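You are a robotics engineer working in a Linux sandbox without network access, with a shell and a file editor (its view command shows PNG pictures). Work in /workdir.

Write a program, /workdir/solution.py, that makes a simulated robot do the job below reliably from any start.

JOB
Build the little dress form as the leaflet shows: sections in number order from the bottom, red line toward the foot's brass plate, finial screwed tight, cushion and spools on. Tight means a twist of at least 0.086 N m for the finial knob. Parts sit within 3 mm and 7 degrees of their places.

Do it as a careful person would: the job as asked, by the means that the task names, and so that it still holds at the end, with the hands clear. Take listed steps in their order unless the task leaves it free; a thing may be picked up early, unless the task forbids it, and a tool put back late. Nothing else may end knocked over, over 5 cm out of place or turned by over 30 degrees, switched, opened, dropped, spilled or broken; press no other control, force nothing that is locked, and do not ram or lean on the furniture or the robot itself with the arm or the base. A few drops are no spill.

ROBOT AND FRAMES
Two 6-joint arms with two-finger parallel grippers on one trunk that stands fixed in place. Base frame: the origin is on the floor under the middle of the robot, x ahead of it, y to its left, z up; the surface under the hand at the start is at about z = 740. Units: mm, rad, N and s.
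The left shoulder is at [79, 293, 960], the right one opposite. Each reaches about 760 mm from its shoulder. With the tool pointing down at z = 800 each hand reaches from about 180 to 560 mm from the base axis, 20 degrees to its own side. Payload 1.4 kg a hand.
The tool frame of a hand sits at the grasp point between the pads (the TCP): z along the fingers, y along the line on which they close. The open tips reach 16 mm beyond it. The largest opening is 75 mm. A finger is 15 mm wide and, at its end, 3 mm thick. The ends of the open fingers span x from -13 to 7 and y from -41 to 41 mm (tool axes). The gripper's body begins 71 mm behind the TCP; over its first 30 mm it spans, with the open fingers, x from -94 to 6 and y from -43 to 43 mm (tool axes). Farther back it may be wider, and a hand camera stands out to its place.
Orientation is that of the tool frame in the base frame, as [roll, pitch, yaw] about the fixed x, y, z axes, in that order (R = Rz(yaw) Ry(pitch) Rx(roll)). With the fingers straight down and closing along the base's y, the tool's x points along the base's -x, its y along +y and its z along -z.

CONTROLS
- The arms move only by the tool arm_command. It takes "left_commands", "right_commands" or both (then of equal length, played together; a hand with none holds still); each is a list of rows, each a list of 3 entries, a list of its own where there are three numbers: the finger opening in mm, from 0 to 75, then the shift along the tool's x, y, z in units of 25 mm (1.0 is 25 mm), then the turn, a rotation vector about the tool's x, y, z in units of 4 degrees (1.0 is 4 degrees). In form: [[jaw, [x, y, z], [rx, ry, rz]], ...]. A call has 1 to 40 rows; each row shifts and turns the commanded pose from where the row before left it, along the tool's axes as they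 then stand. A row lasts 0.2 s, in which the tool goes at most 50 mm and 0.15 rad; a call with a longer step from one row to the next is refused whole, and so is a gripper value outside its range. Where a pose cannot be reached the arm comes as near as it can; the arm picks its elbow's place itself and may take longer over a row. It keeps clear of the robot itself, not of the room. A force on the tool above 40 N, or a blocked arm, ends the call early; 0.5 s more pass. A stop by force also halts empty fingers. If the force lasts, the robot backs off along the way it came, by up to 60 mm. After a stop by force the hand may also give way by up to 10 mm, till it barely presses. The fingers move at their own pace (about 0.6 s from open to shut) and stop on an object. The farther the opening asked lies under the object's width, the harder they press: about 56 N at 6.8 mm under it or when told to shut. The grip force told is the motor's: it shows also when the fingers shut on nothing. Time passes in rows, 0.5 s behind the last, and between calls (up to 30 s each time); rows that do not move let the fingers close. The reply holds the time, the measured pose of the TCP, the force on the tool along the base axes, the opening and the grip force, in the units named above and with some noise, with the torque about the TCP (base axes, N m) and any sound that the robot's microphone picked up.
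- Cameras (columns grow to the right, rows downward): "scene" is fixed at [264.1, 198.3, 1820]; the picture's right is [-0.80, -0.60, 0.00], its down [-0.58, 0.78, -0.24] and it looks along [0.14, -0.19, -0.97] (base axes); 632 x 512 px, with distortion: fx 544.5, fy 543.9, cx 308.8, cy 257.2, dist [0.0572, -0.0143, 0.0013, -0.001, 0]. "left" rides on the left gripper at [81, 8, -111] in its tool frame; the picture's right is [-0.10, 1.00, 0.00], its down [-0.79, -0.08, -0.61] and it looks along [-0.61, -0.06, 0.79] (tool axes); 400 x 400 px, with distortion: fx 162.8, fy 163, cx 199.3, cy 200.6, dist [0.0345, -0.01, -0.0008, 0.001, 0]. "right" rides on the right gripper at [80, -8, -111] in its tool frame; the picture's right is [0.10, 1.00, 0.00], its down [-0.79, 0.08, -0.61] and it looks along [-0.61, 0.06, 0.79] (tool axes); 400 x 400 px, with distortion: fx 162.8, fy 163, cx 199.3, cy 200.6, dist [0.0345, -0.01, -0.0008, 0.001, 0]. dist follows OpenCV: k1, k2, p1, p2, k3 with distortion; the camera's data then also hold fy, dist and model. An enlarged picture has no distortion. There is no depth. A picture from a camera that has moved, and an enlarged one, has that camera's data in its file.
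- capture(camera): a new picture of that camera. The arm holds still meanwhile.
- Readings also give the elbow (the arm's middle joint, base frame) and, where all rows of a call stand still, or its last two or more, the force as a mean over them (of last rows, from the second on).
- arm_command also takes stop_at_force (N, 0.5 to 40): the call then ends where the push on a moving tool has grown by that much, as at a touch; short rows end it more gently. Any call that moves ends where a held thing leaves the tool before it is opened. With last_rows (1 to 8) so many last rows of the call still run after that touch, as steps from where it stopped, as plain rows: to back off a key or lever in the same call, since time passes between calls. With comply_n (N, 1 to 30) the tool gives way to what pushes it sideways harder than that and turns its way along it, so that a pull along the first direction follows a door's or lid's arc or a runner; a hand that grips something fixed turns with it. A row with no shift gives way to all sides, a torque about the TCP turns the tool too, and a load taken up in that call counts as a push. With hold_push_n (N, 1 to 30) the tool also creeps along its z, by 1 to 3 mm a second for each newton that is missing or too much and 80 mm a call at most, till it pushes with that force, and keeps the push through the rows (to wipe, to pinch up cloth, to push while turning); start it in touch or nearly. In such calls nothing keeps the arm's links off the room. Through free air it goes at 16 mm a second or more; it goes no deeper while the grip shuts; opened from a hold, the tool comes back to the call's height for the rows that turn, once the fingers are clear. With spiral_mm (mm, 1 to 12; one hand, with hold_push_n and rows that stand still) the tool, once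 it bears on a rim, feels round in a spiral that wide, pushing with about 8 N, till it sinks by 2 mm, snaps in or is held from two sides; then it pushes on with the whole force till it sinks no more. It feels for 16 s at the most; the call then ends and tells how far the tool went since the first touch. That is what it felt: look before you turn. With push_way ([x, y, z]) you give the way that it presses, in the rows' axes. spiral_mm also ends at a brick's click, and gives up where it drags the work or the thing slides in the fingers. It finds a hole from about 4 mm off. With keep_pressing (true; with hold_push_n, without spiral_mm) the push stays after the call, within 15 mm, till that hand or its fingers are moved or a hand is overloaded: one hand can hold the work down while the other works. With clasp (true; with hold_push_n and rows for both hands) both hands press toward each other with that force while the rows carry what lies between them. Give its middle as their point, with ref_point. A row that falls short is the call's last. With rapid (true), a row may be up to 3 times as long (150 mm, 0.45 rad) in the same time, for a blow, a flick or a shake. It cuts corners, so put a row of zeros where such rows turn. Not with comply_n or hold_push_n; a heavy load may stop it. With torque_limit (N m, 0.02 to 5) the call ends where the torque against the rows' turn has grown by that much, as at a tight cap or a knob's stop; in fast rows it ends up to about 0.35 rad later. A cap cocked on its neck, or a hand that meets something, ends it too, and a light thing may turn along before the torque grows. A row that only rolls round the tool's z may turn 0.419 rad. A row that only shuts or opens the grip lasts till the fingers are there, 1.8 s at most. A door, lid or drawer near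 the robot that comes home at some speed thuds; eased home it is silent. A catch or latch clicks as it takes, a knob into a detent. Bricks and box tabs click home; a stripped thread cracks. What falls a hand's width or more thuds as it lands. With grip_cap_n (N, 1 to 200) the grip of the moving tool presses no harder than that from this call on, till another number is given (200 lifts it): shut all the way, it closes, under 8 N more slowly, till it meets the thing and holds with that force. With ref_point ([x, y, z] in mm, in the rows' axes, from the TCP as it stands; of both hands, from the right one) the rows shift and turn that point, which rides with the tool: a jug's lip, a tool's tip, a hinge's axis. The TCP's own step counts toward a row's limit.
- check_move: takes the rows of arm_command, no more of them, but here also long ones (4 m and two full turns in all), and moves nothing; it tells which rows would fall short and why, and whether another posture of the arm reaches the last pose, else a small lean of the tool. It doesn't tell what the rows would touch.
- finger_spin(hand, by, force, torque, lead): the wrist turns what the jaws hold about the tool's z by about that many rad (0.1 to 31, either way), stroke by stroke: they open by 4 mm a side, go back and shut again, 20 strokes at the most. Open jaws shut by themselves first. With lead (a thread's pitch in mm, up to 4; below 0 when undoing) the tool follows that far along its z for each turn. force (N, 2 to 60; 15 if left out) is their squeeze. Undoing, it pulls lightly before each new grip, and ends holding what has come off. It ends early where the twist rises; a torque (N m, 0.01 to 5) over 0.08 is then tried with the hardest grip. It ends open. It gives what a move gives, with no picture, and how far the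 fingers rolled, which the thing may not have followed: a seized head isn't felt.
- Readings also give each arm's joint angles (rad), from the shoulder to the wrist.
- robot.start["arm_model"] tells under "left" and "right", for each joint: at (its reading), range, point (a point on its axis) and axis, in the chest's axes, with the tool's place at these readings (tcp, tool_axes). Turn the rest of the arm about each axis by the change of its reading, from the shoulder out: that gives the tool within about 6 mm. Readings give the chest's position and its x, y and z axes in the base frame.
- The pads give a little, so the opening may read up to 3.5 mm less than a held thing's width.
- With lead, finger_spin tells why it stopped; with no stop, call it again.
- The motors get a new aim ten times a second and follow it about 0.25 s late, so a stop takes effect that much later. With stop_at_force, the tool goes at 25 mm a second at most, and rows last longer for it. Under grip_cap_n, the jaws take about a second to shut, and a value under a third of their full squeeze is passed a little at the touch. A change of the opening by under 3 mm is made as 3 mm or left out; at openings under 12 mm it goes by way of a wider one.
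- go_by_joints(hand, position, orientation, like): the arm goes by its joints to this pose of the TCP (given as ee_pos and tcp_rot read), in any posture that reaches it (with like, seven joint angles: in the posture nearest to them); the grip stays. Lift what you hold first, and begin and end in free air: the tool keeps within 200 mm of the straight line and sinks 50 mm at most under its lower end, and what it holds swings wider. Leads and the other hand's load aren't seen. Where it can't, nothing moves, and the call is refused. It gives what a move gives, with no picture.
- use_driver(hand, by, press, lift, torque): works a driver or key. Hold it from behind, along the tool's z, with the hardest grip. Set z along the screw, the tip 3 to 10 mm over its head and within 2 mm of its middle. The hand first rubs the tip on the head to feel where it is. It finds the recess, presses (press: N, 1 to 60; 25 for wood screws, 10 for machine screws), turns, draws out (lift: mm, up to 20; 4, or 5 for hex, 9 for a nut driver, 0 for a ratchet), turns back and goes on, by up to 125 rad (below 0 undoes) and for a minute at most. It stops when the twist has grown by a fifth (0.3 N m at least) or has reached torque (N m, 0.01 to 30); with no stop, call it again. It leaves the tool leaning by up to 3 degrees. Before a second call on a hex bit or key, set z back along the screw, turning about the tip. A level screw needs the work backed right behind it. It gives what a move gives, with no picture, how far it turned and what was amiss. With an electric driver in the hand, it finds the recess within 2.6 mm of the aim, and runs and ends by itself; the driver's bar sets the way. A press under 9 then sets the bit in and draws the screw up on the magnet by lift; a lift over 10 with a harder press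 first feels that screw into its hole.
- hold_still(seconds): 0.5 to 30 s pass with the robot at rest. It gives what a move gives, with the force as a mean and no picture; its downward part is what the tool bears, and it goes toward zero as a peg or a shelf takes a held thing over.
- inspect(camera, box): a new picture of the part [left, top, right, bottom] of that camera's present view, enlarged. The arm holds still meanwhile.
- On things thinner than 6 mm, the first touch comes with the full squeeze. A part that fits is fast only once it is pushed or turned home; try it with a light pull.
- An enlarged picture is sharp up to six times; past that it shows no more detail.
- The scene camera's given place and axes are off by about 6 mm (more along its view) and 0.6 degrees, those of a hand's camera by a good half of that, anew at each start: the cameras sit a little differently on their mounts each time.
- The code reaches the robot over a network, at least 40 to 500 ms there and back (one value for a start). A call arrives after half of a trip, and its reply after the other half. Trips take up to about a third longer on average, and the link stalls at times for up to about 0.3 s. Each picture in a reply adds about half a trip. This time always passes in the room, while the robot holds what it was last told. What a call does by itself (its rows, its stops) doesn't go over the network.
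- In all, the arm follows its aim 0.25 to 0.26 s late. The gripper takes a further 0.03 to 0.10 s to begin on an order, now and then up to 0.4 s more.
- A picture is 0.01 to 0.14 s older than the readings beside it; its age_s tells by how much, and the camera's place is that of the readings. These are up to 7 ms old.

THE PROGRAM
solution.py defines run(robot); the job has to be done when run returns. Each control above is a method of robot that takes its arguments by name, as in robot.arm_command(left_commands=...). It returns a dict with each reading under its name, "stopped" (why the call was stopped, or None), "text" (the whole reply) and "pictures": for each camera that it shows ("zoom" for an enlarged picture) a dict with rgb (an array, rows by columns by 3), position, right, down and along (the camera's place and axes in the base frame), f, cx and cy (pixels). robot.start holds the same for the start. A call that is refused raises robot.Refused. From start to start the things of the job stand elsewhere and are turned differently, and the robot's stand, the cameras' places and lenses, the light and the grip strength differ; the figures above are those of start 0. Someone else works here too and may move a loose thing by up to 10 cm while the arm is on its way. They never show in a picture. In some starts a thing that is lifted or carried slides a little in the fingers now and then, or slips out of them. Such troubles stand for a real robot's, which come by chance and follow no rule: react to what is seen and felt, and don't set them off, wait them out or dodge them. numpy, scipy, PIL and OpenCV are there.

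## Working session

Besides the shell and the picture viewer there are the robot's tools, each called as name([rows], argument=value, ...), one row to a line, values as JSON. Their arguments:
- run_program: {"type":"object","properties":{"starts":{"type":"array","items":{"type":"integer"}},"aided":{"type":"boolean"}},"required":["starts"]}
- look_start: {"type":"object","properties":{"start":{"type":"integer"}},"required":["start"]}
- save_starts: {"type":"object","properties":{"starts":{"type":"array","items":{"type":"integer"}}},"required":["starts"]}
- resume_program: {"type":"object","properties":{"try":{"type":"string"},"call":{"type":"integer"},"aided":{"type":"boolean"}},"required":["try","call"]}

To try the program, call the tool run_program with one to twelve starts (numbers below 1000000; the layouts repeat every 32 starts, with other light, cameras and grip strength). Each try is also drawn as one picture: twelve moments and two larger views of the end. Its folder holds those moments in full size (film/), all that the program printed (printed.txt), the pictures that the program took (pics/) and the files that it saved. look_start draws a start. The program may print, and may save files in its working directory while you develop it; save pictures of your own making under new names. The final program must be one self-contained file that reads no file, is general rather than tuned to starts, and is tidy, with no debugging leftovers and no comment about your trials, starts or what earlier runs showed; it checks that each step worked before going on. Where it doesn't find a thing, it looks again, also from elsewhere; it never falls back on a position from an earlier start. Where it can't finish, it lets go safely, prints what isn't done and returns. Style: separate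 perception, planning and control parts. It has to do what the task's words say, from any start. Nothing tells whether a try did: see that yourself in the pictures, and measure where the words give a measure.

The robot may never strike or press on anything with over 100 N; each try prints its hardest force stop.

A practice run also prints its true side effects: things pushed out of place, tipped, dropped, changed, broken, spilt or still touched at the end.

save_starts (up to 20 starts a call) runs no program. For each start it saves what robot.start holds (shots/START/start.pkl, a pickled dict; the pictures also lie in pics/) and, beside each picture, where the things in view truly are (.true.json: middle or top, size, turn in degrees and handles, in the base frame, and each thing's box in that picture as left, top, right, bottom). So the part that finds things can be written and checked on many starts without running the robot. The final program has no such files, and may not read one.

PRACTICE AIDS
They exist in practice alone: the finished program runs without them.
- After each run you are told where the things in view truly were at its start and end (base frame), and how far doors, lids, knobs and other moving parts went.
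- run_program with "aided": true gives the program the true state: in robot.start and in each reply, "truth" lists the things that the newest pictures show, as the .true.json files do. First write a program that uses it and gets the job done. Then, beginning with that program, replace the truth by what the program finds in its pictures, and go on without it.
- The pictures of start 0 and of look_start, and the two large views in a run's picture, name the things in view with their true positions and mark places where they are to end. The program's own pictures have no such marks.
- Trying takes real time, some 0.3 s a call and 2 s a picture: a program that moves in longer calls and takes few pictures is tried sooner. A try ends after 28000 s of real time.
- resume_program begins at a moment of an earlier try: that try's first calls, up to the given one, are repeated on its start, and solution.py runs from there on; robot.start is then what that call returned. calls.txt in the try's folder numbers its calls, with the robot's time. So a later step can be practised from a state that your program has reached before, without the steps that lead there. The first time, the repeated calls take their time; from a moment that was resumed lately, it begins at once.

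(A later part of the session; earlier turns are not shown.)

run_program(starts=[233,238,225,228,230,232,235,237,239,244,245,246], aided=false)

```text
start 233: the program ran to its end; ended at 1708 s after 940 calls; force stops 0; side effects: none; picture: runs/044_start233/film.png
truly, at the start (base frame, mm): iron foot middle [527.0, 38.0, 763.0], turned -175.0 degrees; pin cushion ring middle [625.0, 310.0, 750.0], turned 11.0 degrees; turned pole middle [265.0, 274.0, 786.0], turned 161.0 degrees; hem board middle [335.0, 34.0, 753.0], turned -77.0 degrees; hem section middle [462.0, -272.0, 755.0], turned -91.0 degrees; hip section middle [276.0, 183.0, 754.0], turned 131.0 degrees; seat section middle [291.0, -62.0, 754.0], turned -175.0 degrees; belly section middle [364.0, 420.0, 754.0], turned 68.0 degrees; waist section middle [516.0, -76.0, 755.0], turned -164.0 degrees; rib section middle [446.0, 336.0, 754.0], turned -89.0 degrees; bust section middle [392.0, -144.0, 754.0], turned -91.0 degrees; shoulder section middle [477.0, 187.0, 763.0], turned 120.0 degrees; neck piece middle [270.0, -178.0, 749.0], turned 109.0 degrees; short thread spool middle [311.0, -271.0, 756.0], turned -25.0 degrees; short thread spool middle [592.0, -114.0, 756.0], turned 116.0 degrees; finial knob middle [405.0, -6.0, 754.0], turned -3.0 degrees
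truly, at the end (base frame, mm): iron foot middle [347.0, 3.0, 763.0], turned -91.0 degrees; pin cushion ring middle [347.0, 4.0, 762.0], turned -42.0 degrees; turned pole middle [347.0, 3.0, 800.0], turned 179.0 degrees; hem board middle [348.0, 4.0, 847.0], turned -91.0 degrees; hem section middle [349.0, 4.0, 866.0], turned -91.0 degrees; hip section middle [350.0, 4.0, 887.0], turned -91.0 degrees; seat section middle [349.0, 4.0, 908.0], turned -91.0 degrees; belly section middle [348.0, 4.0, 929.0], turned -91.0 degrees; waist section middle [346.0, 4.0, 950.0], turned -90.0 degrees; rib section middle [343.0, 4.0, 971.0], turned -91.0 degrees; bust section middle [343.0, 4.0, 992.0], turned -91.0 degrees; shoulder section middle [346.0, 3.0, 1022.0], turned -91.0 degrees; neck piece middle [347.0, 3.0, 1028.0], turned 120.0 degrees; short thread spool middle [348.0, 65.0, 768.0], turned -31.0 degrees; short thread spool middle [345.0, -59.0, 768.0], turned 131.0 degrees; finial knob middle [347.0, 3.0, 1051.0], turned 16.0 degrees
The dress form is built and its finial is tight.

start 238: the program ran to its end; ended at 2303 s after 1036 calls; force stops 0; side effects: none; picture: runs/044_start238/film.png
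truly, at the start (base frame, mm): iron foot middle [565.0, -91.0, 763.0], turned -85.0 degrees; pin cushion ring middle [709.0, 20.0, 750.0], turned 130.0 degrees; turned pole middle [701.0, -64.0, 786.0], turned 27.0 degrees; hem board middle [392.0, 5.0, 753.0], turned -146.0 degrees; hem section middle [651.0, -505.0, 754.0], turned 38.0 degrees; hip section middle [408.0, -108.0, 754.0], turned 14.0 degrees; seat section middle [409.0, -219.0, 754.0], turned 25.0 degrees; belly section middle [530.0, 296.0, 754.0], turned -25.0 degrees; waist section middle [344.0, -436.0, 754.0], turned -35.0 degrees; rib section middle [373.0, 225.0, 754.0], turned -125.0 degrees; bust section middle [664.0, -263.0, 754.0], turned -40.0 degrees; shoulder section middle [487.0, 102.0, 763.0], turned 168.0 degrees; neck piece middle [636.0, -412.0, 749.0], turned -24.0 degrees; short thread spool middle [445.0, -327.0, 756.0], turned 73.0 degrees; short thread spool middle [550.0, -300.0, 756.0], turned -135.0 degrees; finial knob middle [319.0, -235.0, 754.0], turned 41.0 degrees
truly, at the end (base frame, mm): iron foot middle [335.0, -1.0, 763.0], turned -90.0 degrees; pin cushion ring middle [335.0, 0.0, 762.0], turned 20.0 degrees; turned pole middle [335.0, -1.0, 800.0], turned 90.0 degrees; hem board middle [336.0, -2.0, 847.0], turned -90.0 degrees; hem section middle [337.0, -2.0, 866.0], turned -90.0 degrees; hip section middle [338.0, -2.0, 887.0], turned -90.0 degrees; seat section middle [337.0, -2.0, 908.0], turned -90.0 degrees; belly section middle [336.0, -1.0, 929.0], turned -90.0 degrees; waist section middle [334.0, -1.0, 950.0], turned -90.0 degrees; rib section middle [331.0, -1.0, 971.0], turned -90.0 degrees; bust section middle [331.0, -1.0, 992.0], turned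 -91.0 degrees; shoulder section middle [334.0, -1.0, 1022.0], turned -91.0 degrees; neck piece middle [335.0, -1.0, 1028.0], turned 58.0 degrees; short thread spool middle [335.0, 61.0, 768.0], turned 129.0 degrees; short thread spool middle [335.0, -64.0, 768.0], turned -92.0 degrees; finial knob middle [335.0, -1.0, 1051.0], turned 66.0 degrees
The dress form is built and its finial is tight.

start 225: the program ran to its end; ended at 1980 s after 1074 calls; force stops 0; side effects: none; picture: runs/044_start225/film.png
truly, at the start (base frame, mm): iron foot middle [609.0, -149.0, 763.0], turned -173.0 degrees; pin cushion ring middle [666.0, 396.0, 750.0], turned -152.0 degrees; turned pole middle [309.0, 117.0, 786.0], turned 61.0 degrees; hem board middle [391.0, 45.0, 753.0], turned 49.0 degrees; hem section middle [485.0, -310.0, 754.0], turned -156.0 degrees; hip section middle [384.0, 263.0, 754.0], turned 8.0 degrees; seat section middle [308.0, -133.0, 754.0], turned 125.0 degrees; belly section middle [589.0, 114.0, 754.0], turned -83.0 degrees; waist section middle [305.0, -264.0, 754.0], turned 180.0 degrees; rib section middle [365.0, 391.0, 754.0], turned 29.0 degrees; bust section middle [427.0, -146.0, 754.0], turned -118.0 degrees; shoulder section middle [551.0, 8.0, 763.0], turned -107.0 degrees; neck piece middle [580.0, 242.0, 749.0], turned 171.0 degrees; short thread spool middle [718.0, -345.0, 756.0], turned -53.0 degrees; short thread spool middle [351.0, -348.0, 756.0], turned -45.0 degrees; finial knob middle [397.0, -51.0, 754.0], turned 73.0 degrees
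truly, at the end (base frame, mm): iron foot middle [341.0, -5.0, 763.0], turned -90.0 degrees; pin cushion ring middle [342.0, -5.0, 762.0], turned -150.0 degrees; turned pole middle [342.0, -5.0, 800.0], turned 0.0 degrees; hem board middle [343.0, -5.0, 847.0], turned -91.0 degrees; hem section middle [344.0, -5.0, 866.0], turned -92.0 degrees; hip section middle [344.0, -6.0, 887.0], turned -92.0 degrees; seat section middle [344.0, -6.0, 908.0], turned -92.0 degrees; belly section middle [342.0, -6.0, 929.0], turned -92.0 degrees; waist section middle [341.0, -6.0, 950.0], turned -91.0 degrees; rib section middle [337.0, -6.0, 971.0], turned -91.0 degrees; bust section middle [337.0, -6.0, 992.0], turned -91.0 degrees; shoulder section middle [341.0, -5.0, 1022.0], turned -91.0 degrees; neck piece middle [342.0, -5.0, 1028.0], turned 48.0 degrees; short thread spool middle [341.0, 57.0, 768.0], turned 43.0 degrees; short thread spool middle [341.0, -67.0, 768.0], turned 31.0 degrees; finial knob middle [342.0, -5.0, 1051.0], turned 65.0 degrees
Setback: the blue spool doesn't sit right
Setback: the cushion won't go on
The dress form is built and its finial is tight.

start 228: the program ran to its end; ended at 2160 s after 971 calls; force stops 0; side effects: none; picture: runs/044_start228/film.png
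truly, at the start (base frame, mm): iron foot middle [496.0, -53.0, 763.0], turned -90.0 degrees; pin cushion ring middle [607.0, 116.0, 750.0], turned 28.0 degrees; turned pole middle [281.0, 185.0, 786.0], turned 132.0 degrees; hem board middle [360.0, -90.0, 753.0], turned 150.0 degrees; hem section middle [318.0, -449.0, 754.0], turned -45.0 degrees; hip section middle [272.0, 112.0, 754.0], turned -10.0 degrees; seat section middle [341.0, -322.0, 755.0], turned 10.0 degrees; belly section middle [426.0, 251.0, 754.0], turned -43.0 degrees; waist section middle [263.0, -53.0, 754.0], turned -100.0 degrees; rib section middle [311.0, 263.0, 754.0], turned -80.0 degrees; bust section middle [451.0, -262.0, 754.0], turned -125.0 degrees; shoulder section middle [497.0, 105.0, 763.0], turned -40.0 degrees; neck piece middle [631.0, -250.0, 749.0], turned 51.0 degrees; short thread spool middle [438.0, -373.0, 756.0], turned -44.0 degrees; short thread spool middle [569.0, -437.0, 756.0], turned 176.0 degrees; finial knob middle [330.0, -237.0, 754.0], turned -110.0 degrees
truly, at the end (base frame, mm): iron foot middle [346.0, -1.0, 763.0], turned -90.0 degrees; pin cushion ring middle [345.0, -1.0, 762.0], turned -38.0 degrees; turned pole middle [346.0, -2.0, 800.0], turned 90.0 degrees; hem board middle [347.0, -2.0, 847.0], turned -89.0 degrees; hem section middle [348.0, -2.0, 866.0], turned -89.0 degrees; hip section middle [348.0, -2.0, 887.0], turned -89.0 degrees; seat section middle [348.0, -2.0, 908.0], turned -89.0 degrees; belly section middle [346.0, -2.0, 929.0], turned -88.0 degrees; waist section middle [345.0, -3.0, 950.0], turned -89.0 degrees; rib section middle [341.0, -3.0, 971.0], turned -89.0 degrees; bust section middle [341.0, -2.0, 992.0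], turned -90.0 degrees; shoulder section middle [345.0, -2.0, 1022.0], turned -89.0 degrees; neck piece middle [346.0, -2.0, 1028.0], turned 125.0 degrees; short thread spool middle [345.0, 61.0, 768.0], turned 19.0 degrees; short thread spool middle [346.0, -64.0, 768.0], turned -119.0 degrees; finial knob middle [346.0, -2.0, 1051.0], turned -77.0 degrees
The dress form is built and its finial is tight.

start 230: the program ran to its end; ended at 1589 s after 914 calls; force stops 0; side effects: none; picture: runs/044_start230/film.png
truly, at the start (base frame, mm): iron foot middle [484.0, 47.0, 763.0], turned -82.0 degrees; pin cushion ring middle [456.0, 192.0, 750.0], turned -105.0 degrees; turned pole middle [487.0, 324.0, 786.0], turned -176.0 degrees; hem board middle [357.0, -8.0, 753.0], turned -111.0 degrees; hem section middle [560.0, -379.0, 754.0], turned -111.0 degrees; hip section middle [321.0, 162.0, 754.0], turned -115.0 degrees; seat section middle [369.0, -105.0, 754.0], turned 174.0 degrees; belly section middle [393.0, 452.0, 754.0], turned -155.0 degrees; waist section middle [407.0, -291.0, 755.0], turned -44.0 degrees; rib section middle [325.0, 305.0, 754.0], turned -131.0 degrees; bust section middle [497.0, -110.0, 754.0], turned -75.0 degrees; shoulder section middle [622.0, 129.0, 763.0], turned -110.0 degrees; neck piece middle [463.0, -195.0, 749.0], turned -109.0 degrees; short thread spool middle [609.0, 34.0, 756.0], turned -61.0 degrees; short thread spool middle [677.0, -73.0, 756.0], turned 60.0 degrees; finial knob middle [647.0, -196.0, 754.0], turned -114.0 degrees
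truly, at the end (base frame, mm): iron foot middle [343.0, -6.0, 763.0], turned -91.0 degrees; pin cushion ring middle [343.0, -6.0, 762.0], turned -169.0 degrees; turned pole middle [343.0, -5.0, 800.0], turned 89.0 degrees; hem board middle [345.0, -5.0, 847.0], turned -91.0 degrees; hem section middle [346.0, -5.0, 866.0], turned -91.0 degrees; hip section middle [346.0, -5.0, 887.0], turned -91.0 degrees; seat section middle [346.0, -5.0, 908.0], turned -91.0 degrees; belly section middle [344.0, -5.0, 929.0], turned -91.0 degrees; waist section middle [343.0, -5.0, 950.0], turned -91.0 degrees; rib section middle [339.0, -5.0, 971.0], turned -91.0 degrees; bust section middle [339.0, -5.0, 992.0], turned -92.0 degrees; shoulder section middle [342.0, -5.0, 1022.0], turned -92.0 degrees; neck piece middle [343.0, -5.0, 1028.0], turned -72.0 degrees; short thread spool middle [345.0, 57.0, 768.0], turned -80.0 degrees; short thread spool middle [342.0, -68.0, 768.0], turned 150.0 degrees; finial knob middle [343.0, -5.0, 1051.0], turned -51.0 degrees
The dress form is built and its finial is tight.

start 232: the program ran to its end; ended at 2490 s after 1133 calls; force stops 0; side effects: none; picture: runs/044_start232/film.png
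truly, at the start (base frame, mm): iron foot middle [517.0, -151.0, 763.0], turned 156.0 degrees; pin cushion ring middle [320.0, 30.0, 750.0], turned 74.0 degrees; turned pole middle [443.0, 152.0, 786.0], turned -176.0 degrees; hem board middle [328.0, -79.0, 753.0], turned 42.0 degrees; hem section middle [574.0, -488.0, 754.0], turned 82.0 degrees; hip section middle [276.0, 153.0, 754.0], turned -143.0 degrees; seat section middle [300.0, -200.0, 754.0], turned -60.0 degrees; belly section middle [455.0, 276.0, 754.0], turned 37.0 degrees; waist section middle [346.0, -363.0, 755.0], turned -103.0 degrees; rib section middle [648.0, 193.0, 754.0], turned 157.0 degrees; bust section middle [515.0, -354.0, 754.0], turned 149.0 degrees; shoulder section middle [449.0, 31.0, 763.0], turned -135.0 degrees; neck piece middle [545.0, -16.0, 749.0], turned -146.0 degrees; short thread spool middle [249.0, -452.0, 756.0], turned -173.0 degrees; short thread spool middle [489.0, -457.0, 756.0], turned 76.0 degrees; finial knob middle [645.0, -382.0, 754.0], turned -177.0 degrees
truly, at the end (base frame, mm): iron foot middle [350.0, 2.0, 763.0], turned -90.0 degrees; pin cushion ring middle [350.0, 1.0, 762.0], turned 134.0 degrees; turned pole middle [350.0, 2.0, 800.0], turned 90.0 degrees; hem board middle [351.0, 3.0, 847.0], turned -90.0 degrees; hem section middle [352.0, 3.0, 866.0], turned -90.0 degrees; hip section middle [352.0, 3.0, 887.0], turned -91.0 degrees; seat section middle [352.0, 3.0, 908.0], turned -90.0 degrees; belly section middle [351.0, 3.0, 929.0], turned -90.0 degrees; waist section middle [350.0, 3.0, 950.0], turned -91.0 degrees; rib section middle [346.0, 3.0, 971.0], turned -91.0 degrees; bust section middle [346.0, 2.0, 992.0], turned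 -90.0 degrees; shoulder section middle [350.0, 2.0, 1022.0], turned -90.0 degrees; neck piece middle [352.0, 2.0, 1028.0], turned -146.0 degrees; short thread spool middle [350.0, 63.0, 768.0], turned -22.0 degrees; short thread spool middle [350.0, -60.0, 768.0], turned 147.0 degrees; finial knob middle [351.0, 2.0, 1051.0], turned -159.0 degrees
Setback: stopped in row 14 (right hand): the held thing left the tool; the commanded pose is now the measured one
The dress form is built and its finial is tight.

start 235: the program ran to its end; ended at 1884 s after 1058 calls; force stops 0; side effects: none; picture: runs/044_start235/film.png
truly, at the start (base frame, mm): iron foot middle [556.0, -71.0, 763.0], turned -179.0 degrees; pin cushion ring middle [595.0, 123.0, 750.0], turned 93.0 degrees; turned pole middle [681.0, 29.0, 786.0], turned 15.0 degrees; hem board middle [498.0, -233.0, 753.0], turned -3.0 degrees; hem section middle [668.0, -385.0, 755.0], turned 175.0 degrees; hip section middle [320.0, 108.0, 754.0], turned -168.0 degrees; seat section middle [383.0, -252.0, 755.0], turned -162.0 degrees; belly section middle [420.0, 206.0, 754.0], turned -1.0 degrees; waist section middle [395.0, -435.0, 754.0], turned -116.0 degrees; rib section middle [306.0, 233.0, 754.0], turned 79.0 degrees; bust section middle [556.0, -333.0, 754.0], turned -3.0 degrees; shoulder section middle [460.0, 105.0, 763.0], turned -103.0 degrees; neck piece middle [396.0, -35.0, 749.0], turned -152.0 degrees; short thread spool middle [393.0, -101.0, 756.0], turned 65.0 degrees; short thread spool middle [665.0, -202.0, 756.0], turned 91.0 degrees; finial knob middle [585.0, 31.0, 754.0], turned 19.0 degrees
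truly, at the end (base frame, mm): iron foot middle [348.0, 8.0, 763.0], turned -90.0 degrees; pin cushion ring middle [348.0, 9.0, 762.0], turned 67.0 degrees; turned pole middle [349.0, 9.0, 800.0], turned 90.0 degrees; hem board middle [350.0, 9.0, 847.0], turned -91.0 degrees; hem section middle [351.0, 9.0, 866.0], turned -91.0 degrees; hip section middle [351.0, 9.0, 887.0], turned -91.0 degrees; seat section middle [351.0, 9.0, 908.0], turned -90.0 degrees; belly section middle [349.0, 9.0, 929.0], turned -91.0 degrees; waist section middle [347.0, 9.0, 950.0], turned -91.0 degrees; rib section middle [344.0, 9.0, 971.0], turned -90.0 degrees; bust section middle [344.0, 9.0, 992.0], turned -90.0 degrees; shoulder section middle [347.0, 9.0, 1022.0], turned -90.0 degrees; neck piece middle [348.0, 8.0, 1028.0], turned -129.0 degrees; short thread spool middle [348.0, 70.0, 768.0], turned 47.0 degrees; short thread spool middle [349.0, -54.0, 768.0], turned -179.0 degrees; finial knob middle [348.0, 9.0, 1051.0], turned 28.0 degrees
Setback: the yellow spool isn't where it was
Setback: stopped in row 7 (right hand): the held thing left the tool; the commanded pose is now the measured one
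The dress form is built and its finial is tight.

start 237: the program ran to its end; ended at 1917 s after 1085 calls; force stops 0; side effects: none; picture: runs/044_start237/film.png
truly, at the start (base frame, mm): iron foot middle [524.0, 93.0, 763.0], turned -80.0 degrees; pin cushion ring middle [654.0, 275.0, 750.0], turned -40.0 degrees; turned pole middle [554.0, 300.0, 786.0], turned 107.0 degrees; hem board middle [365.0, 89.0, 753.0], turned -114.0 degrees; hem section middle [647.0, -125.0, 755.0], turned 150.0 degrees; hip section middle [351.0, 229.0, 754.0], turned 42.0 degrees; seat section middle [448.0, -153.0, 754.0], turned 96.0 degrees; belly section middle [612.0, 503.0, 754.0], turned 174.0 degrees; waist section middle [438.0, -276.0, 754.0], turned -107.0 degrees; rib section middle [464.0, 255.0, 754.0], turned 158.0 degrees; bust section middle [710.0, 30.0, 754.0], turned 66.0 degrees; shoulder section middle [667.0, 135.0, 763.0], turned -168.0 degrees; neck piece middle [418.0, -39.0, 749.0], turned 97.0 degrees; short thread spool middle [354.0, -167.0, 756.0], turned 132.0 degrees; short thread spool middle [635.0, 20.0, 756.0], turned 80.0 degrees; finial knob middle [612.0, -228.0, 754.0], turned 167.0 degrees
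truly, at the end (base frame, mm): iron foot middle [349.0, 7.0, 763.0], turned -90.0 degrees; pin cushion ring middle [349.0, 8.0, 762.0], turned -36.0 degrees; turned pole middle [349.0, 7.0, 800.0], turned 0.0 degrees; hem board middle [350.0, 7.0, 847.0], turned -88.0 degrees; hem section middle [351.0, 7.0, 866.0], turned -89.0 degrees; hip section middle [351.0, 8.0, 887.0], turned -90.0 degrees; seat section middle [351.0, 8.0, 908.0], turned -89.0 degrees; belly section middle [350.0, 8.0, 929.0], turned -89.0 degrees; waist section middle [348.0, 7.0, 950.0], turned -90.0 degrees; rib section middle [345.0, 7.0, 971.0], turned -90.0 degrees; bust section middle [345.0, 7.0, 992.0], turned -90.0 degrees; shoulder section middle [348.0, 7.0, 1022.0], turned -90.0 degrees; neck piece middle [350.0, 8.0, 1028.0], turned 125.0 degrees; short thread spool middle [350.0, 69.0, 768.0], turned 165.0 degrees; finial knob middle [349.0, 7.0, 1051.0], turned -114.0 degrees; pearl middle [438.0, 597.0, 750.0], turned -90.0 degrees
Setback: the cushion doesn't sit right
Setback: stopped in row 1 (right hand): the held thing left the tool; the commanded pose is now the measured one
The dress form is built and its finial is tight.

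start 239: the program ran to its end; ended at 1959 s after 1012 calls; force stops 0; side effects: none; picture: runs/044_start239/film.png
truly, at the start (base frame, mm): iron foot middle [531.0, -7.0, 763.0], turned 169.0 degrees; pin cushion ring middle [518.0, 282.0, 750.0], turned -47.0 degrees; turned pole middle [496.0, -118.0, 786.0], turned -129.0 degrees; hem board middle [352.0, -89.0, 753.0], turned -67.0 degrees; hem section middle [408.0, -308.0, 754.0], turned -142.0 degrees; hip section middle [279.0, 38.0, 754.0], turned 41.0 degrees; seat section middle [413.0, -501.0, 755.0], turned -33.0 degrees; belly section middle [462.0, 171.0, 754.0], turned 28.0 degrees; waist section middle [302.0, -313.0, 754.0], turned -175.0 degrees; rib section middle [381.0, 294.0, 754.0], turned 124.0 degrees; bust section middle [487.0, -199.0, 754.0], turned -161.0 degrees; shoulder section middle [613.0, -147.0, 763.0], turned 4.0 degrees; neck piece middle [662.0, -233.0, 749.0], turned -97.0 degrees; short thread spool middle [352.0, -209.0, 756.0], turned 73.0 degrees; short thread spool middle [611.0, -376.0, 756.0], turned 33.0 degrees; finial knob middle [601.0, -580.0, 754.0], turned 39.0 degrees
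truly, at the end (base frame, mm): iron foot middle [358.0, 7.0, 763.0], turned -90.0 degrees; pin cushion ring middle [359.0, 8.0, 762.0], turned -118.0 degrees; turned pole middle [359.0, 8.0, 800.0], turned -90.0 degrees; hem board middle [360.0, 8.0, 847.0], turned -89.0 degrees; hem section middle [361.0, 8.0, 866.0], turned -89.0 degrees; hip section middle [361.0, 7.0, 887.0], turned -89.0 degrees; seat section middle [361.0, 7.0, 908.0], turned -89.0 degrees; belly section middle [359.0, 7.0, 929.0], turned -89.0 degrees; waist section middle [358.0, 7.0, 950.0], turned -90.0 degrees; rib section middle [354.0, 7.0, 971.0], turned -90.0 degrees; bust section middle [355.0, 7.0, 992.0], turned -89.0 degrees; shoulder section middle [359.0, 7.0, 1022.0], turned -90.0 degrees; neck piece middle [360.0, 7.0, 1028.0], turned -10.0 degrees; short thread spool middle [357.0, 69.0, 768.0], turned 107.0 degrees; short thread spool middle [359.0, -55.0, 768.0], turned 92.0 degrees; finial knob middle [360.0, 7.0, 1051.0], turned 136.0 degrees
Setback: stopped in row 9 (right hand): the arm was blocked; the commanded pose is now the measured one
Setback: stopped in row 9 (right hand): the arm was blocked; the commanded pose is now the measured one
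Setback: stopped in row 6 (right hand): the held thing left the tool; the commanded pose is now the measured one
The dress form is built and its finial is tight.

start 244: the program ran to its end; ended at 1724 s after 996 calls; force stops 0; side effects: none; picture: runs/044_start244/film.png
truly, at the start (base frame, mm): iron foot middle [474.0, 42.0, 763.0], turned -92.0 degrees; pin cushion ring middle [650.0, 193.0, 750.0], turned -75.0 degrees; turned pole middle [429.0, 261.0, 786.0], turned 98.0 degrees; hem board middle [320.0, -41.0, 753.0], turned -8.0 degrees; hem section middle [561.0, -226.0, 755.0], turned -61.0 degrees; hip section middle [337.0, 161.0, 754.0], turned -68.0 degrees; seat section middle [301.0, -236.0, 754.0], turned 96.0 degrees; belly section middle [692.0, 336.0, 754.0], turned -74.0 degrees; waist section middle [600.0, -354.0, 754.0], turned 159.0 degrees; rib section middle [378.0, 393.0, 754.0], turned -161.0 degrees; bust section middle [537.0, 182.0, 754.0], turned -174.0 degrees; shoulder section middle [288.0, 300.0, 763.0], turned -92.0 degrees; neck piece middle [572.0, -30.0, 749.0], turned -97.0 degrees; short thread spool middle [613.0, 37.0, 756.0], turned -65.0 degrees; short thread spool middle [648.0, -76.0, 756.0], turned 109.0 degrees; finial knob middle [588.0, 108.0, 754.0], turned -155.0 degrees
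truly, at the end (base frame, mm): iron foot middle [346.0, 2.0, 763.0], turned -91.0 degrees; pin cushion ring middle [345.0, 4.0, 762.0], turned -143.0 degrees; turned pole middle [346.0, 2.0, 800.0], turned -1.0 degrees; hem board middle [347.0, 2.0, 847.0], turned -90.0 degrees; hem section middle [348.0, 2.0, 866.0], turned -90.0 degrees; hip section middle [348.0, 1.0, 887.0], turned -90.0 degrees; seat section middle [347.0, 1.0, 908.0], turned -90.0 degrees; belly section middle [346.0, 1.0, 929.0], turned -91.0 degrees; waist section middle [344.0, 1.0, 950.0], turned -92.0 degrees; rib section middle [341.0, 1.0, 971.0], turned -92.0 degrees; bust section middle [341.0, 2.0, 992.0], turned -91.0 degrees; shoulder section middle [344.0, 2.0, 1022.0], turned -91.0 degrees; neck piece middle [345.0, 2.0, 1028.0], turned -64.0 degrees; short thread spool middle [346.0, 65.0, 768.0], turned -82.0 degrees; short thread spool middle [344.0, -60.0, 768.0], turned 115.0 degrees; finial knob middle [345.0, 2.0, 1051.0], turned -160.0 degrees
Setback: a pose is out of reach
The dress form is built and its finial is tight.

start 245: the program ran to its end; ended at 2184 s after 1150 calls; force stops 0; side effects: none; picture: runs/044_start245/film.png
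truly, at the start (base frame, mm): iron foot middle [548.0, -160.0, 763.0], turned -90.0 degrees; pin cushion ring middle [535.0, 12.0, 750.0], turned -122.0 degrees; turned pole middle [638.0, -39.0, 786.0], turned -105.0 degrees; hem board middle [416.0, -95.0, 753.0], turned 21.0 degrees; hem section middle [692.0, -463.0, 755.0], turned 118.0 degrees; hip section middle [607.0, 260.0, 754.0], turned 59.0 degrees; seat section middle [359.0, -311.0, 754.0], turned 2.0 degrees; belly section middle [702.0, -118.0, 754.0], turned 79.0 degrees; waist section middle [538.0, -306.0, 754.0], turned -89.0 degrees; rib section middle [362.0, 122.0, 754.0], turned 171.0 degrees; bust section middle [699.0, -247.0, 754.0], turned 72.0 degrees; shoulder section middle [709.0, 67.0, 763.0], turned -113.0 degrees; neck piece middle [454.0, -542.0, 749.0], turned -104.0 degrees; short thread spool middle [523.0, -391.0, 756.0], turned 39.0 degrees; short thread spool middle [465.0, -353.0, 756.0], turned -55.0 degrees; finial knob middle [431.0, -180.0, 754.0], turned -46.0 degrees
truly, at the end (base frame, mm): iron foot middle [379.0, 16.0, 763.0], turned -88.0 degrees; pin cushion ring middle [378.0, 17.0, 762.0], turned -163.0 degrees; turned pole middle [379.0, 17.0, 800.0], turned 2.0 degrees; hem board middle [381.0, 17.0, 847.0], turned -88.0 degrees; hem section middle [382.0, 17.0, 866.0], turned -88.0 degrees; hip section middle [382.0, 17.0, 887.0], turned -89.0 degrees; seat section middle [382.0, 18.0, 908.0], turned -89.0 degrees; belly section middle [380.0, 18.0, 929.0], turned -89.0 degrees; waist section middle [379.0, 18.0, 950.0], turned -88.0 degrees; rib section middle [375.0, 17.0, 971.0], turned -88.0 degrees; bust section middle [375.0, 17.0, 992.0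], turned -88.0 degrees; shoulder section middle [379.0, 17.0, 1022.0], turned -88.0 degrees; neck piece middle [379.0, 17.0, 1028.0], turned 17.0 degrees; short thread spool middle [377.0, 79.0, 768.0], turned 93.0 degrees; finial knob middle [380.0, 17.0, 1051.0], turned 23.0 degrees; short diamond point middle [448.0, 460.0, 788.0], turned -90.0 degrees
Setback: stopped in row 4 (right hand): the held thing left the tool; the commanded pose is now the measured one
The dress form is built and its finial is tight.

start 246: the program ran to its end; ended at 1785 s after 971 calls; force stops 0; side effects: none; picture: runs/044_start246/film.png
truly, at the start (base frame, mm): iron foot middle [457.0, -83.0, 763.0], turned -88.0 degrees; pin cushion ring middle [604.0, 30.0, 750.0], turned 162.0 degrees; turned pole middle [495.0, 143.0, 786.0], turned 51.0 degrees; hem board middle [327.0, -112.0, 753.0], turned 40.0 degrees; hem section middle [485.0, -421.0, 754.0], turned -77.0 degrees; hip section middle [298.0, 100.0, 754.0], turned 45.0 degrees; seat section middle [586.0, -184.0, 754.0], turned 116.0 degrees; belly section middle [485.0, 319.0, 754.0], turned -4.0 degrees; waist section middle [456.0, -313.0, 754.0], turned 147.0 degrees; rib section middle [310.0, 256.0, 754.0], turned -57.0 degrees; bust section middle [340.0, -233.0, 754.0], turned 166.0 degrees; shoulder section middle [421.0, 107.0, 763.0], turned -94.0 degrees; neck piece middle [619.0, -280.0, 749.0], turned 70.0 degrees; short thread spool middle [624.0, -346.0, 756.0], turned -67.0 degrees; short thread spool middle [677.0, -442.0, 756.0], turned -153.0 degrees; finial knob middle [331.0, -308.0, 754.0], turned 171.0 degrees
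truly, at the end (base frame, mm): iron foot middle [355.0, 7.0, 763.0], turned -89.0 degrees; pin cushion ring middle [355.0, 6.0, 762.0], turned 92.0 degrees; turned pole middle [355.0, 7.0, 800.0], turned 1.0 degrees; hem board middle [357.0, 8.0, 847.0], turned -89.0 degrees; hem section middle [357.0, 8.0, 866.0], turned -89.0 degrees; hip section middle [357.0, 8.0, 887.0], turned -89.0 degrees; seat section middle [357.0, 8.0, 908.0], turned -89.0 degrees; belly section middle [355.0, 8.0, 929.0], turned -89.0 degrees; waist section middle [353.0, 7.0, 950.0], turned -88.0 degrees; rib section middle [350.0, 7.0, 971.0], turned -89.0 degrees; bust section middle [350.0, 7.0, 992.0], turned -89.0 degrees; shoulder section middle [353.0, 7.0, 1022.0], turned -89.0 degrees; neck piece middle [354.0, 7.0, 1028.0], turned 169.0 degrees; short thread spool middle [354.0, 68.0, 768.0], turned -27.0 degrees; short thread spool middle [356.0, -56.0, 768.0], turned -65.0 degrees; finial knob middle [354.0, 7.0, 1051.0], turned -44.0 degrees
Setback: stopped in row 6 (right hand): the held thing left the tool; the commanded pose is now the measured one
Setback: the hem board isn't in the hand as it should be
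The dress form is built and its finial is tight.
```

```bash
cd /workdir; ls runs | tail -14; grep -n "review" runs/044_start237/log.txt | tail -10; echo; grep -n "review" runs/044_start245/log.txt | tail
```

```text
043_start242
043_start243
044_start225
044_start228
044_start230
044_start232
044_start233
044_start235
044_start237
044_start238
044_start239
044_start244
044_start245
044_start246
1342:[c1083 p402 t1910] review section 1 [0.3 0.1 0.1 0.  0.3 0.5] 
1344:[c1083 p402 t1910] review section 2 [ 1.7 -1.1 -0.1 -0.   0.3 -0.2] 
1346:[c1083 p402 t1910] review section 3 [ 1.1 -0.4  0.1 -0.   0.2  0.2] 
1348:[c1083 p402 t1910] review section 4 [ 1.4 -0.5  0.   0.   0.3  0.4] 
1350:[c1083 p402 t1910] review section 5 [ 1.2 -0.4  0.1 -0.1  0.2 -1. ] 
1352:[c1083 p402 t1910] review section 6 [ 1.8 -0.6  0.   0.   0.3 -3.4] 
1354:[c1083 p402 t1910] review section 7 [ 1.3 -0.2 -0.1  0.1  0.2 -0.6] 
1356:[c1083 p402 t1910] review shoulder [ 1.5 -0.7 -0.3  0.2  0.1 -0.4] 
1358:[c1083 p402 t1910] review neck [  2.2  -1.   -0.7   0.1  -0.  118.3] 
1360:[c1083 p402 t1910] review finial [  1.3  -0.4  -0.7   0.4  -0.1 121.8] 

1304:[c1147 p403 t2177] review pole [   0.1    0.5    0.4   -0.9   -0.  -179.1] 
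1306:[c1148 p404 t2177] review hem board [ 0.9  0.6  0.  -0.2  0.1 -0.3] 
1308:[c1148 p404 t2177] review section 1 [ 0.7  0.9 -0.1 -0.   0.2 -0.6] 
1310:[c1148 p404 t2177] review section 2 [ 1.1  0.5  0.  -0.2  0.2 -1.5] 
1312:[c1148 p404 t2177] review section 3 [ 1.2  0.7 -0.  -0.1  0.2 -0.7] 
1314:[c1148 p404 t2177] review section 4 [ 1.2  0.7 -0.1 -0.1  0.2 -0.4] 
1316:[c1148 p404 t2177] review section 5 [ 1.3  0.5  0.  -0.3  0.2 -1.9] 
1319:[c1148 p404 t2177] review section 7 [ 1.6  0.9 -0.2 -0.1  0.2 -0.5] 
1321:[c1148 p404 t2177] review shoulder [ 1.9  0.8 -0.5 -0.1  0.3 -0.1] 
1324:[c1148 p404 t2177] review finial [  2.    1.2  -0.8   0.1   0.5 105. ] 
```

View /workdir/runs/044_start237/film.png

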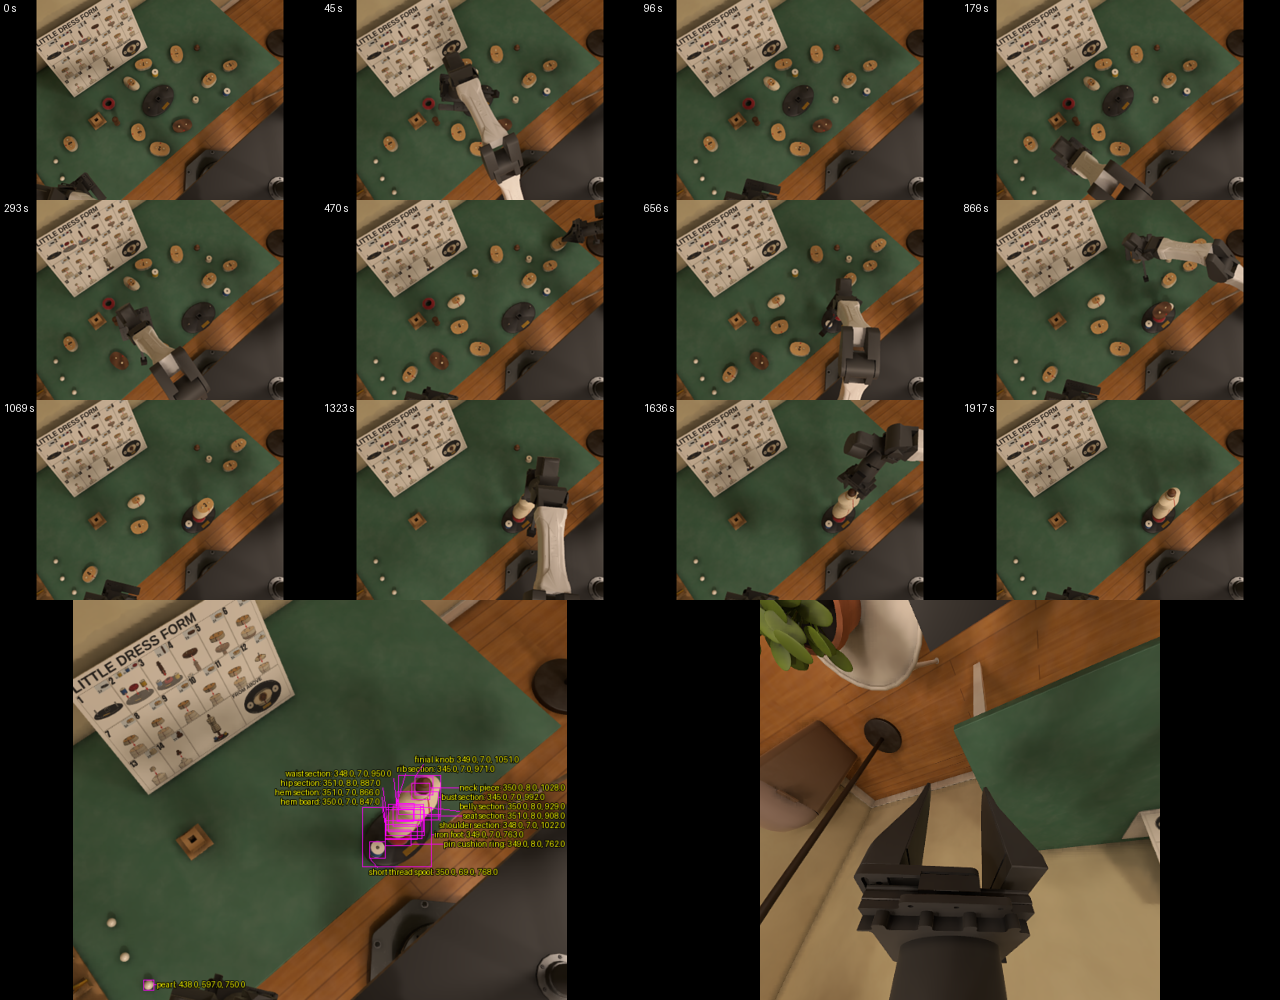

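```bash
cd /workdir; grep -n "review" runs/044_start237/log.txt | head -8; echo; grep -n "review" runs/044_start245/log.txt | head -8; ls runs/044_start237/pics | tail -8; cat tmp/last.py
```

```text
1330:[c1082 p401 t1910] review foot [0. 0. 0. 0. 0. 0.] 
1332:[c1082 p401 t1910] review blue spool [  0.8   0.8   0.4   0.3   0.  119.7] 
1334:[c1082 p401 t1910] review cushion [-0.8  0.4 -0.5  0.3  0.7 74.9] 
1336:[c1082 p401 t1910] review yellow spool [-0.5 -0.2 -0.2  0.3  0.1 45. ] 
1338:[c1082 p401 t1910] review pole [ 0.3  0.3  0.5  0.2 -0.5 -0.1] 
1340:[c1083 p402 t1910] review hem board [0.3 0.1 0.1 0.  0.2 0.7] 
1342:[c1083 p402 t1910] review section 1 [0.3 0.1 0.1 0.  0.3 0.5] 
1344:[c1083 p402 t1910] review section 2 [ 1.7 -1.1 -0.1 -0.   0.3 -0.2] 

1296:[c1147 p403 t2177] review foot [0. 0. 0. 0. 0. 0.] 
1298:[c1147 p403 t2177] review blue spool [  0.7   0.6   0.5   0.6   0.2 149. ] 
1300:[c1147 p403 t2177] review cushion [-0.5 -0.9 -0.3  0.1  1.2 45.2] 
1302:[c1147 p403 t2177] review yellow spool [ -0.2  -0.   -0.3   0.6   0.3 133.9] 
1304:[c1147 p403 t2177] review pole [   0.1    0.5    0.4   -0.9   -0.  -179.1] 
1306:[c1148 p404 t2177] review hem board [ 0.9  0.6  0.  -0.2  0.1 -0.3] 
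1308:[c1148 p404 t2177] review section 1 [ 0.7  0.9 -0.1 -0.   0.2 -0.6] 
1310:[c1148 p404 t2177] review section 2 [ 1.1  0.5  0.  -0.2  0.2 -1.5] 
991_zoom.json
991_zoom.png
994_zoom.json
994_zoom.png
996_zoom.json
996_zoom.png
999_zoom.json
999_zoom.png
import sys,glob,cv2,numpy as np
# last.py out run:first:count ...   (picture indices as in the log's p-number; negative = from the end)
ims=[]
for a in sys.argv[1:]:
    run,i,n=a.split(':'); i=int(i); n=int(n)
    d=glob.glob('/workdir/runs/'+run.replace('/','_start'))[0]
    fs=sorted([f for f in glob.glob(d+'/pics/*.png') if not f.split('/')[-1].startswith('000_')],key=lambda f:int(f.split('/')[-1].split('_')[0]))
    i=len(fs)+i if i<0 else i-1
    for k in range(i,min(i+n,len(fs))):
        im=cv2.resize(cv2.imread(fs[k]),(380,380),interpolation=cv2.INTER_AREA); im=(255*(im/255.)**0.75).astype(np.uint8); cv2.putText(im,'%s p%d'%(run,k+1),(4,16),0,0.55,(0,255,255),2); ims.append(im)
cols=min(len(ims),4 if len(ims)!=6 else 3)
while len(ims)%cols: ims.append(np.zeros_like(ims[0]))
cv2.imwrite('/workdir/tmp/o.png',np.vstack([np.hstack(ims[i:i+cols]) for i in range(0,len(ims),cols)]))
```

```bash
cd /workdir; python3 tmp/last.py 044/237:-2:2 044/245:-2:2
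```

```text
(no output)
```

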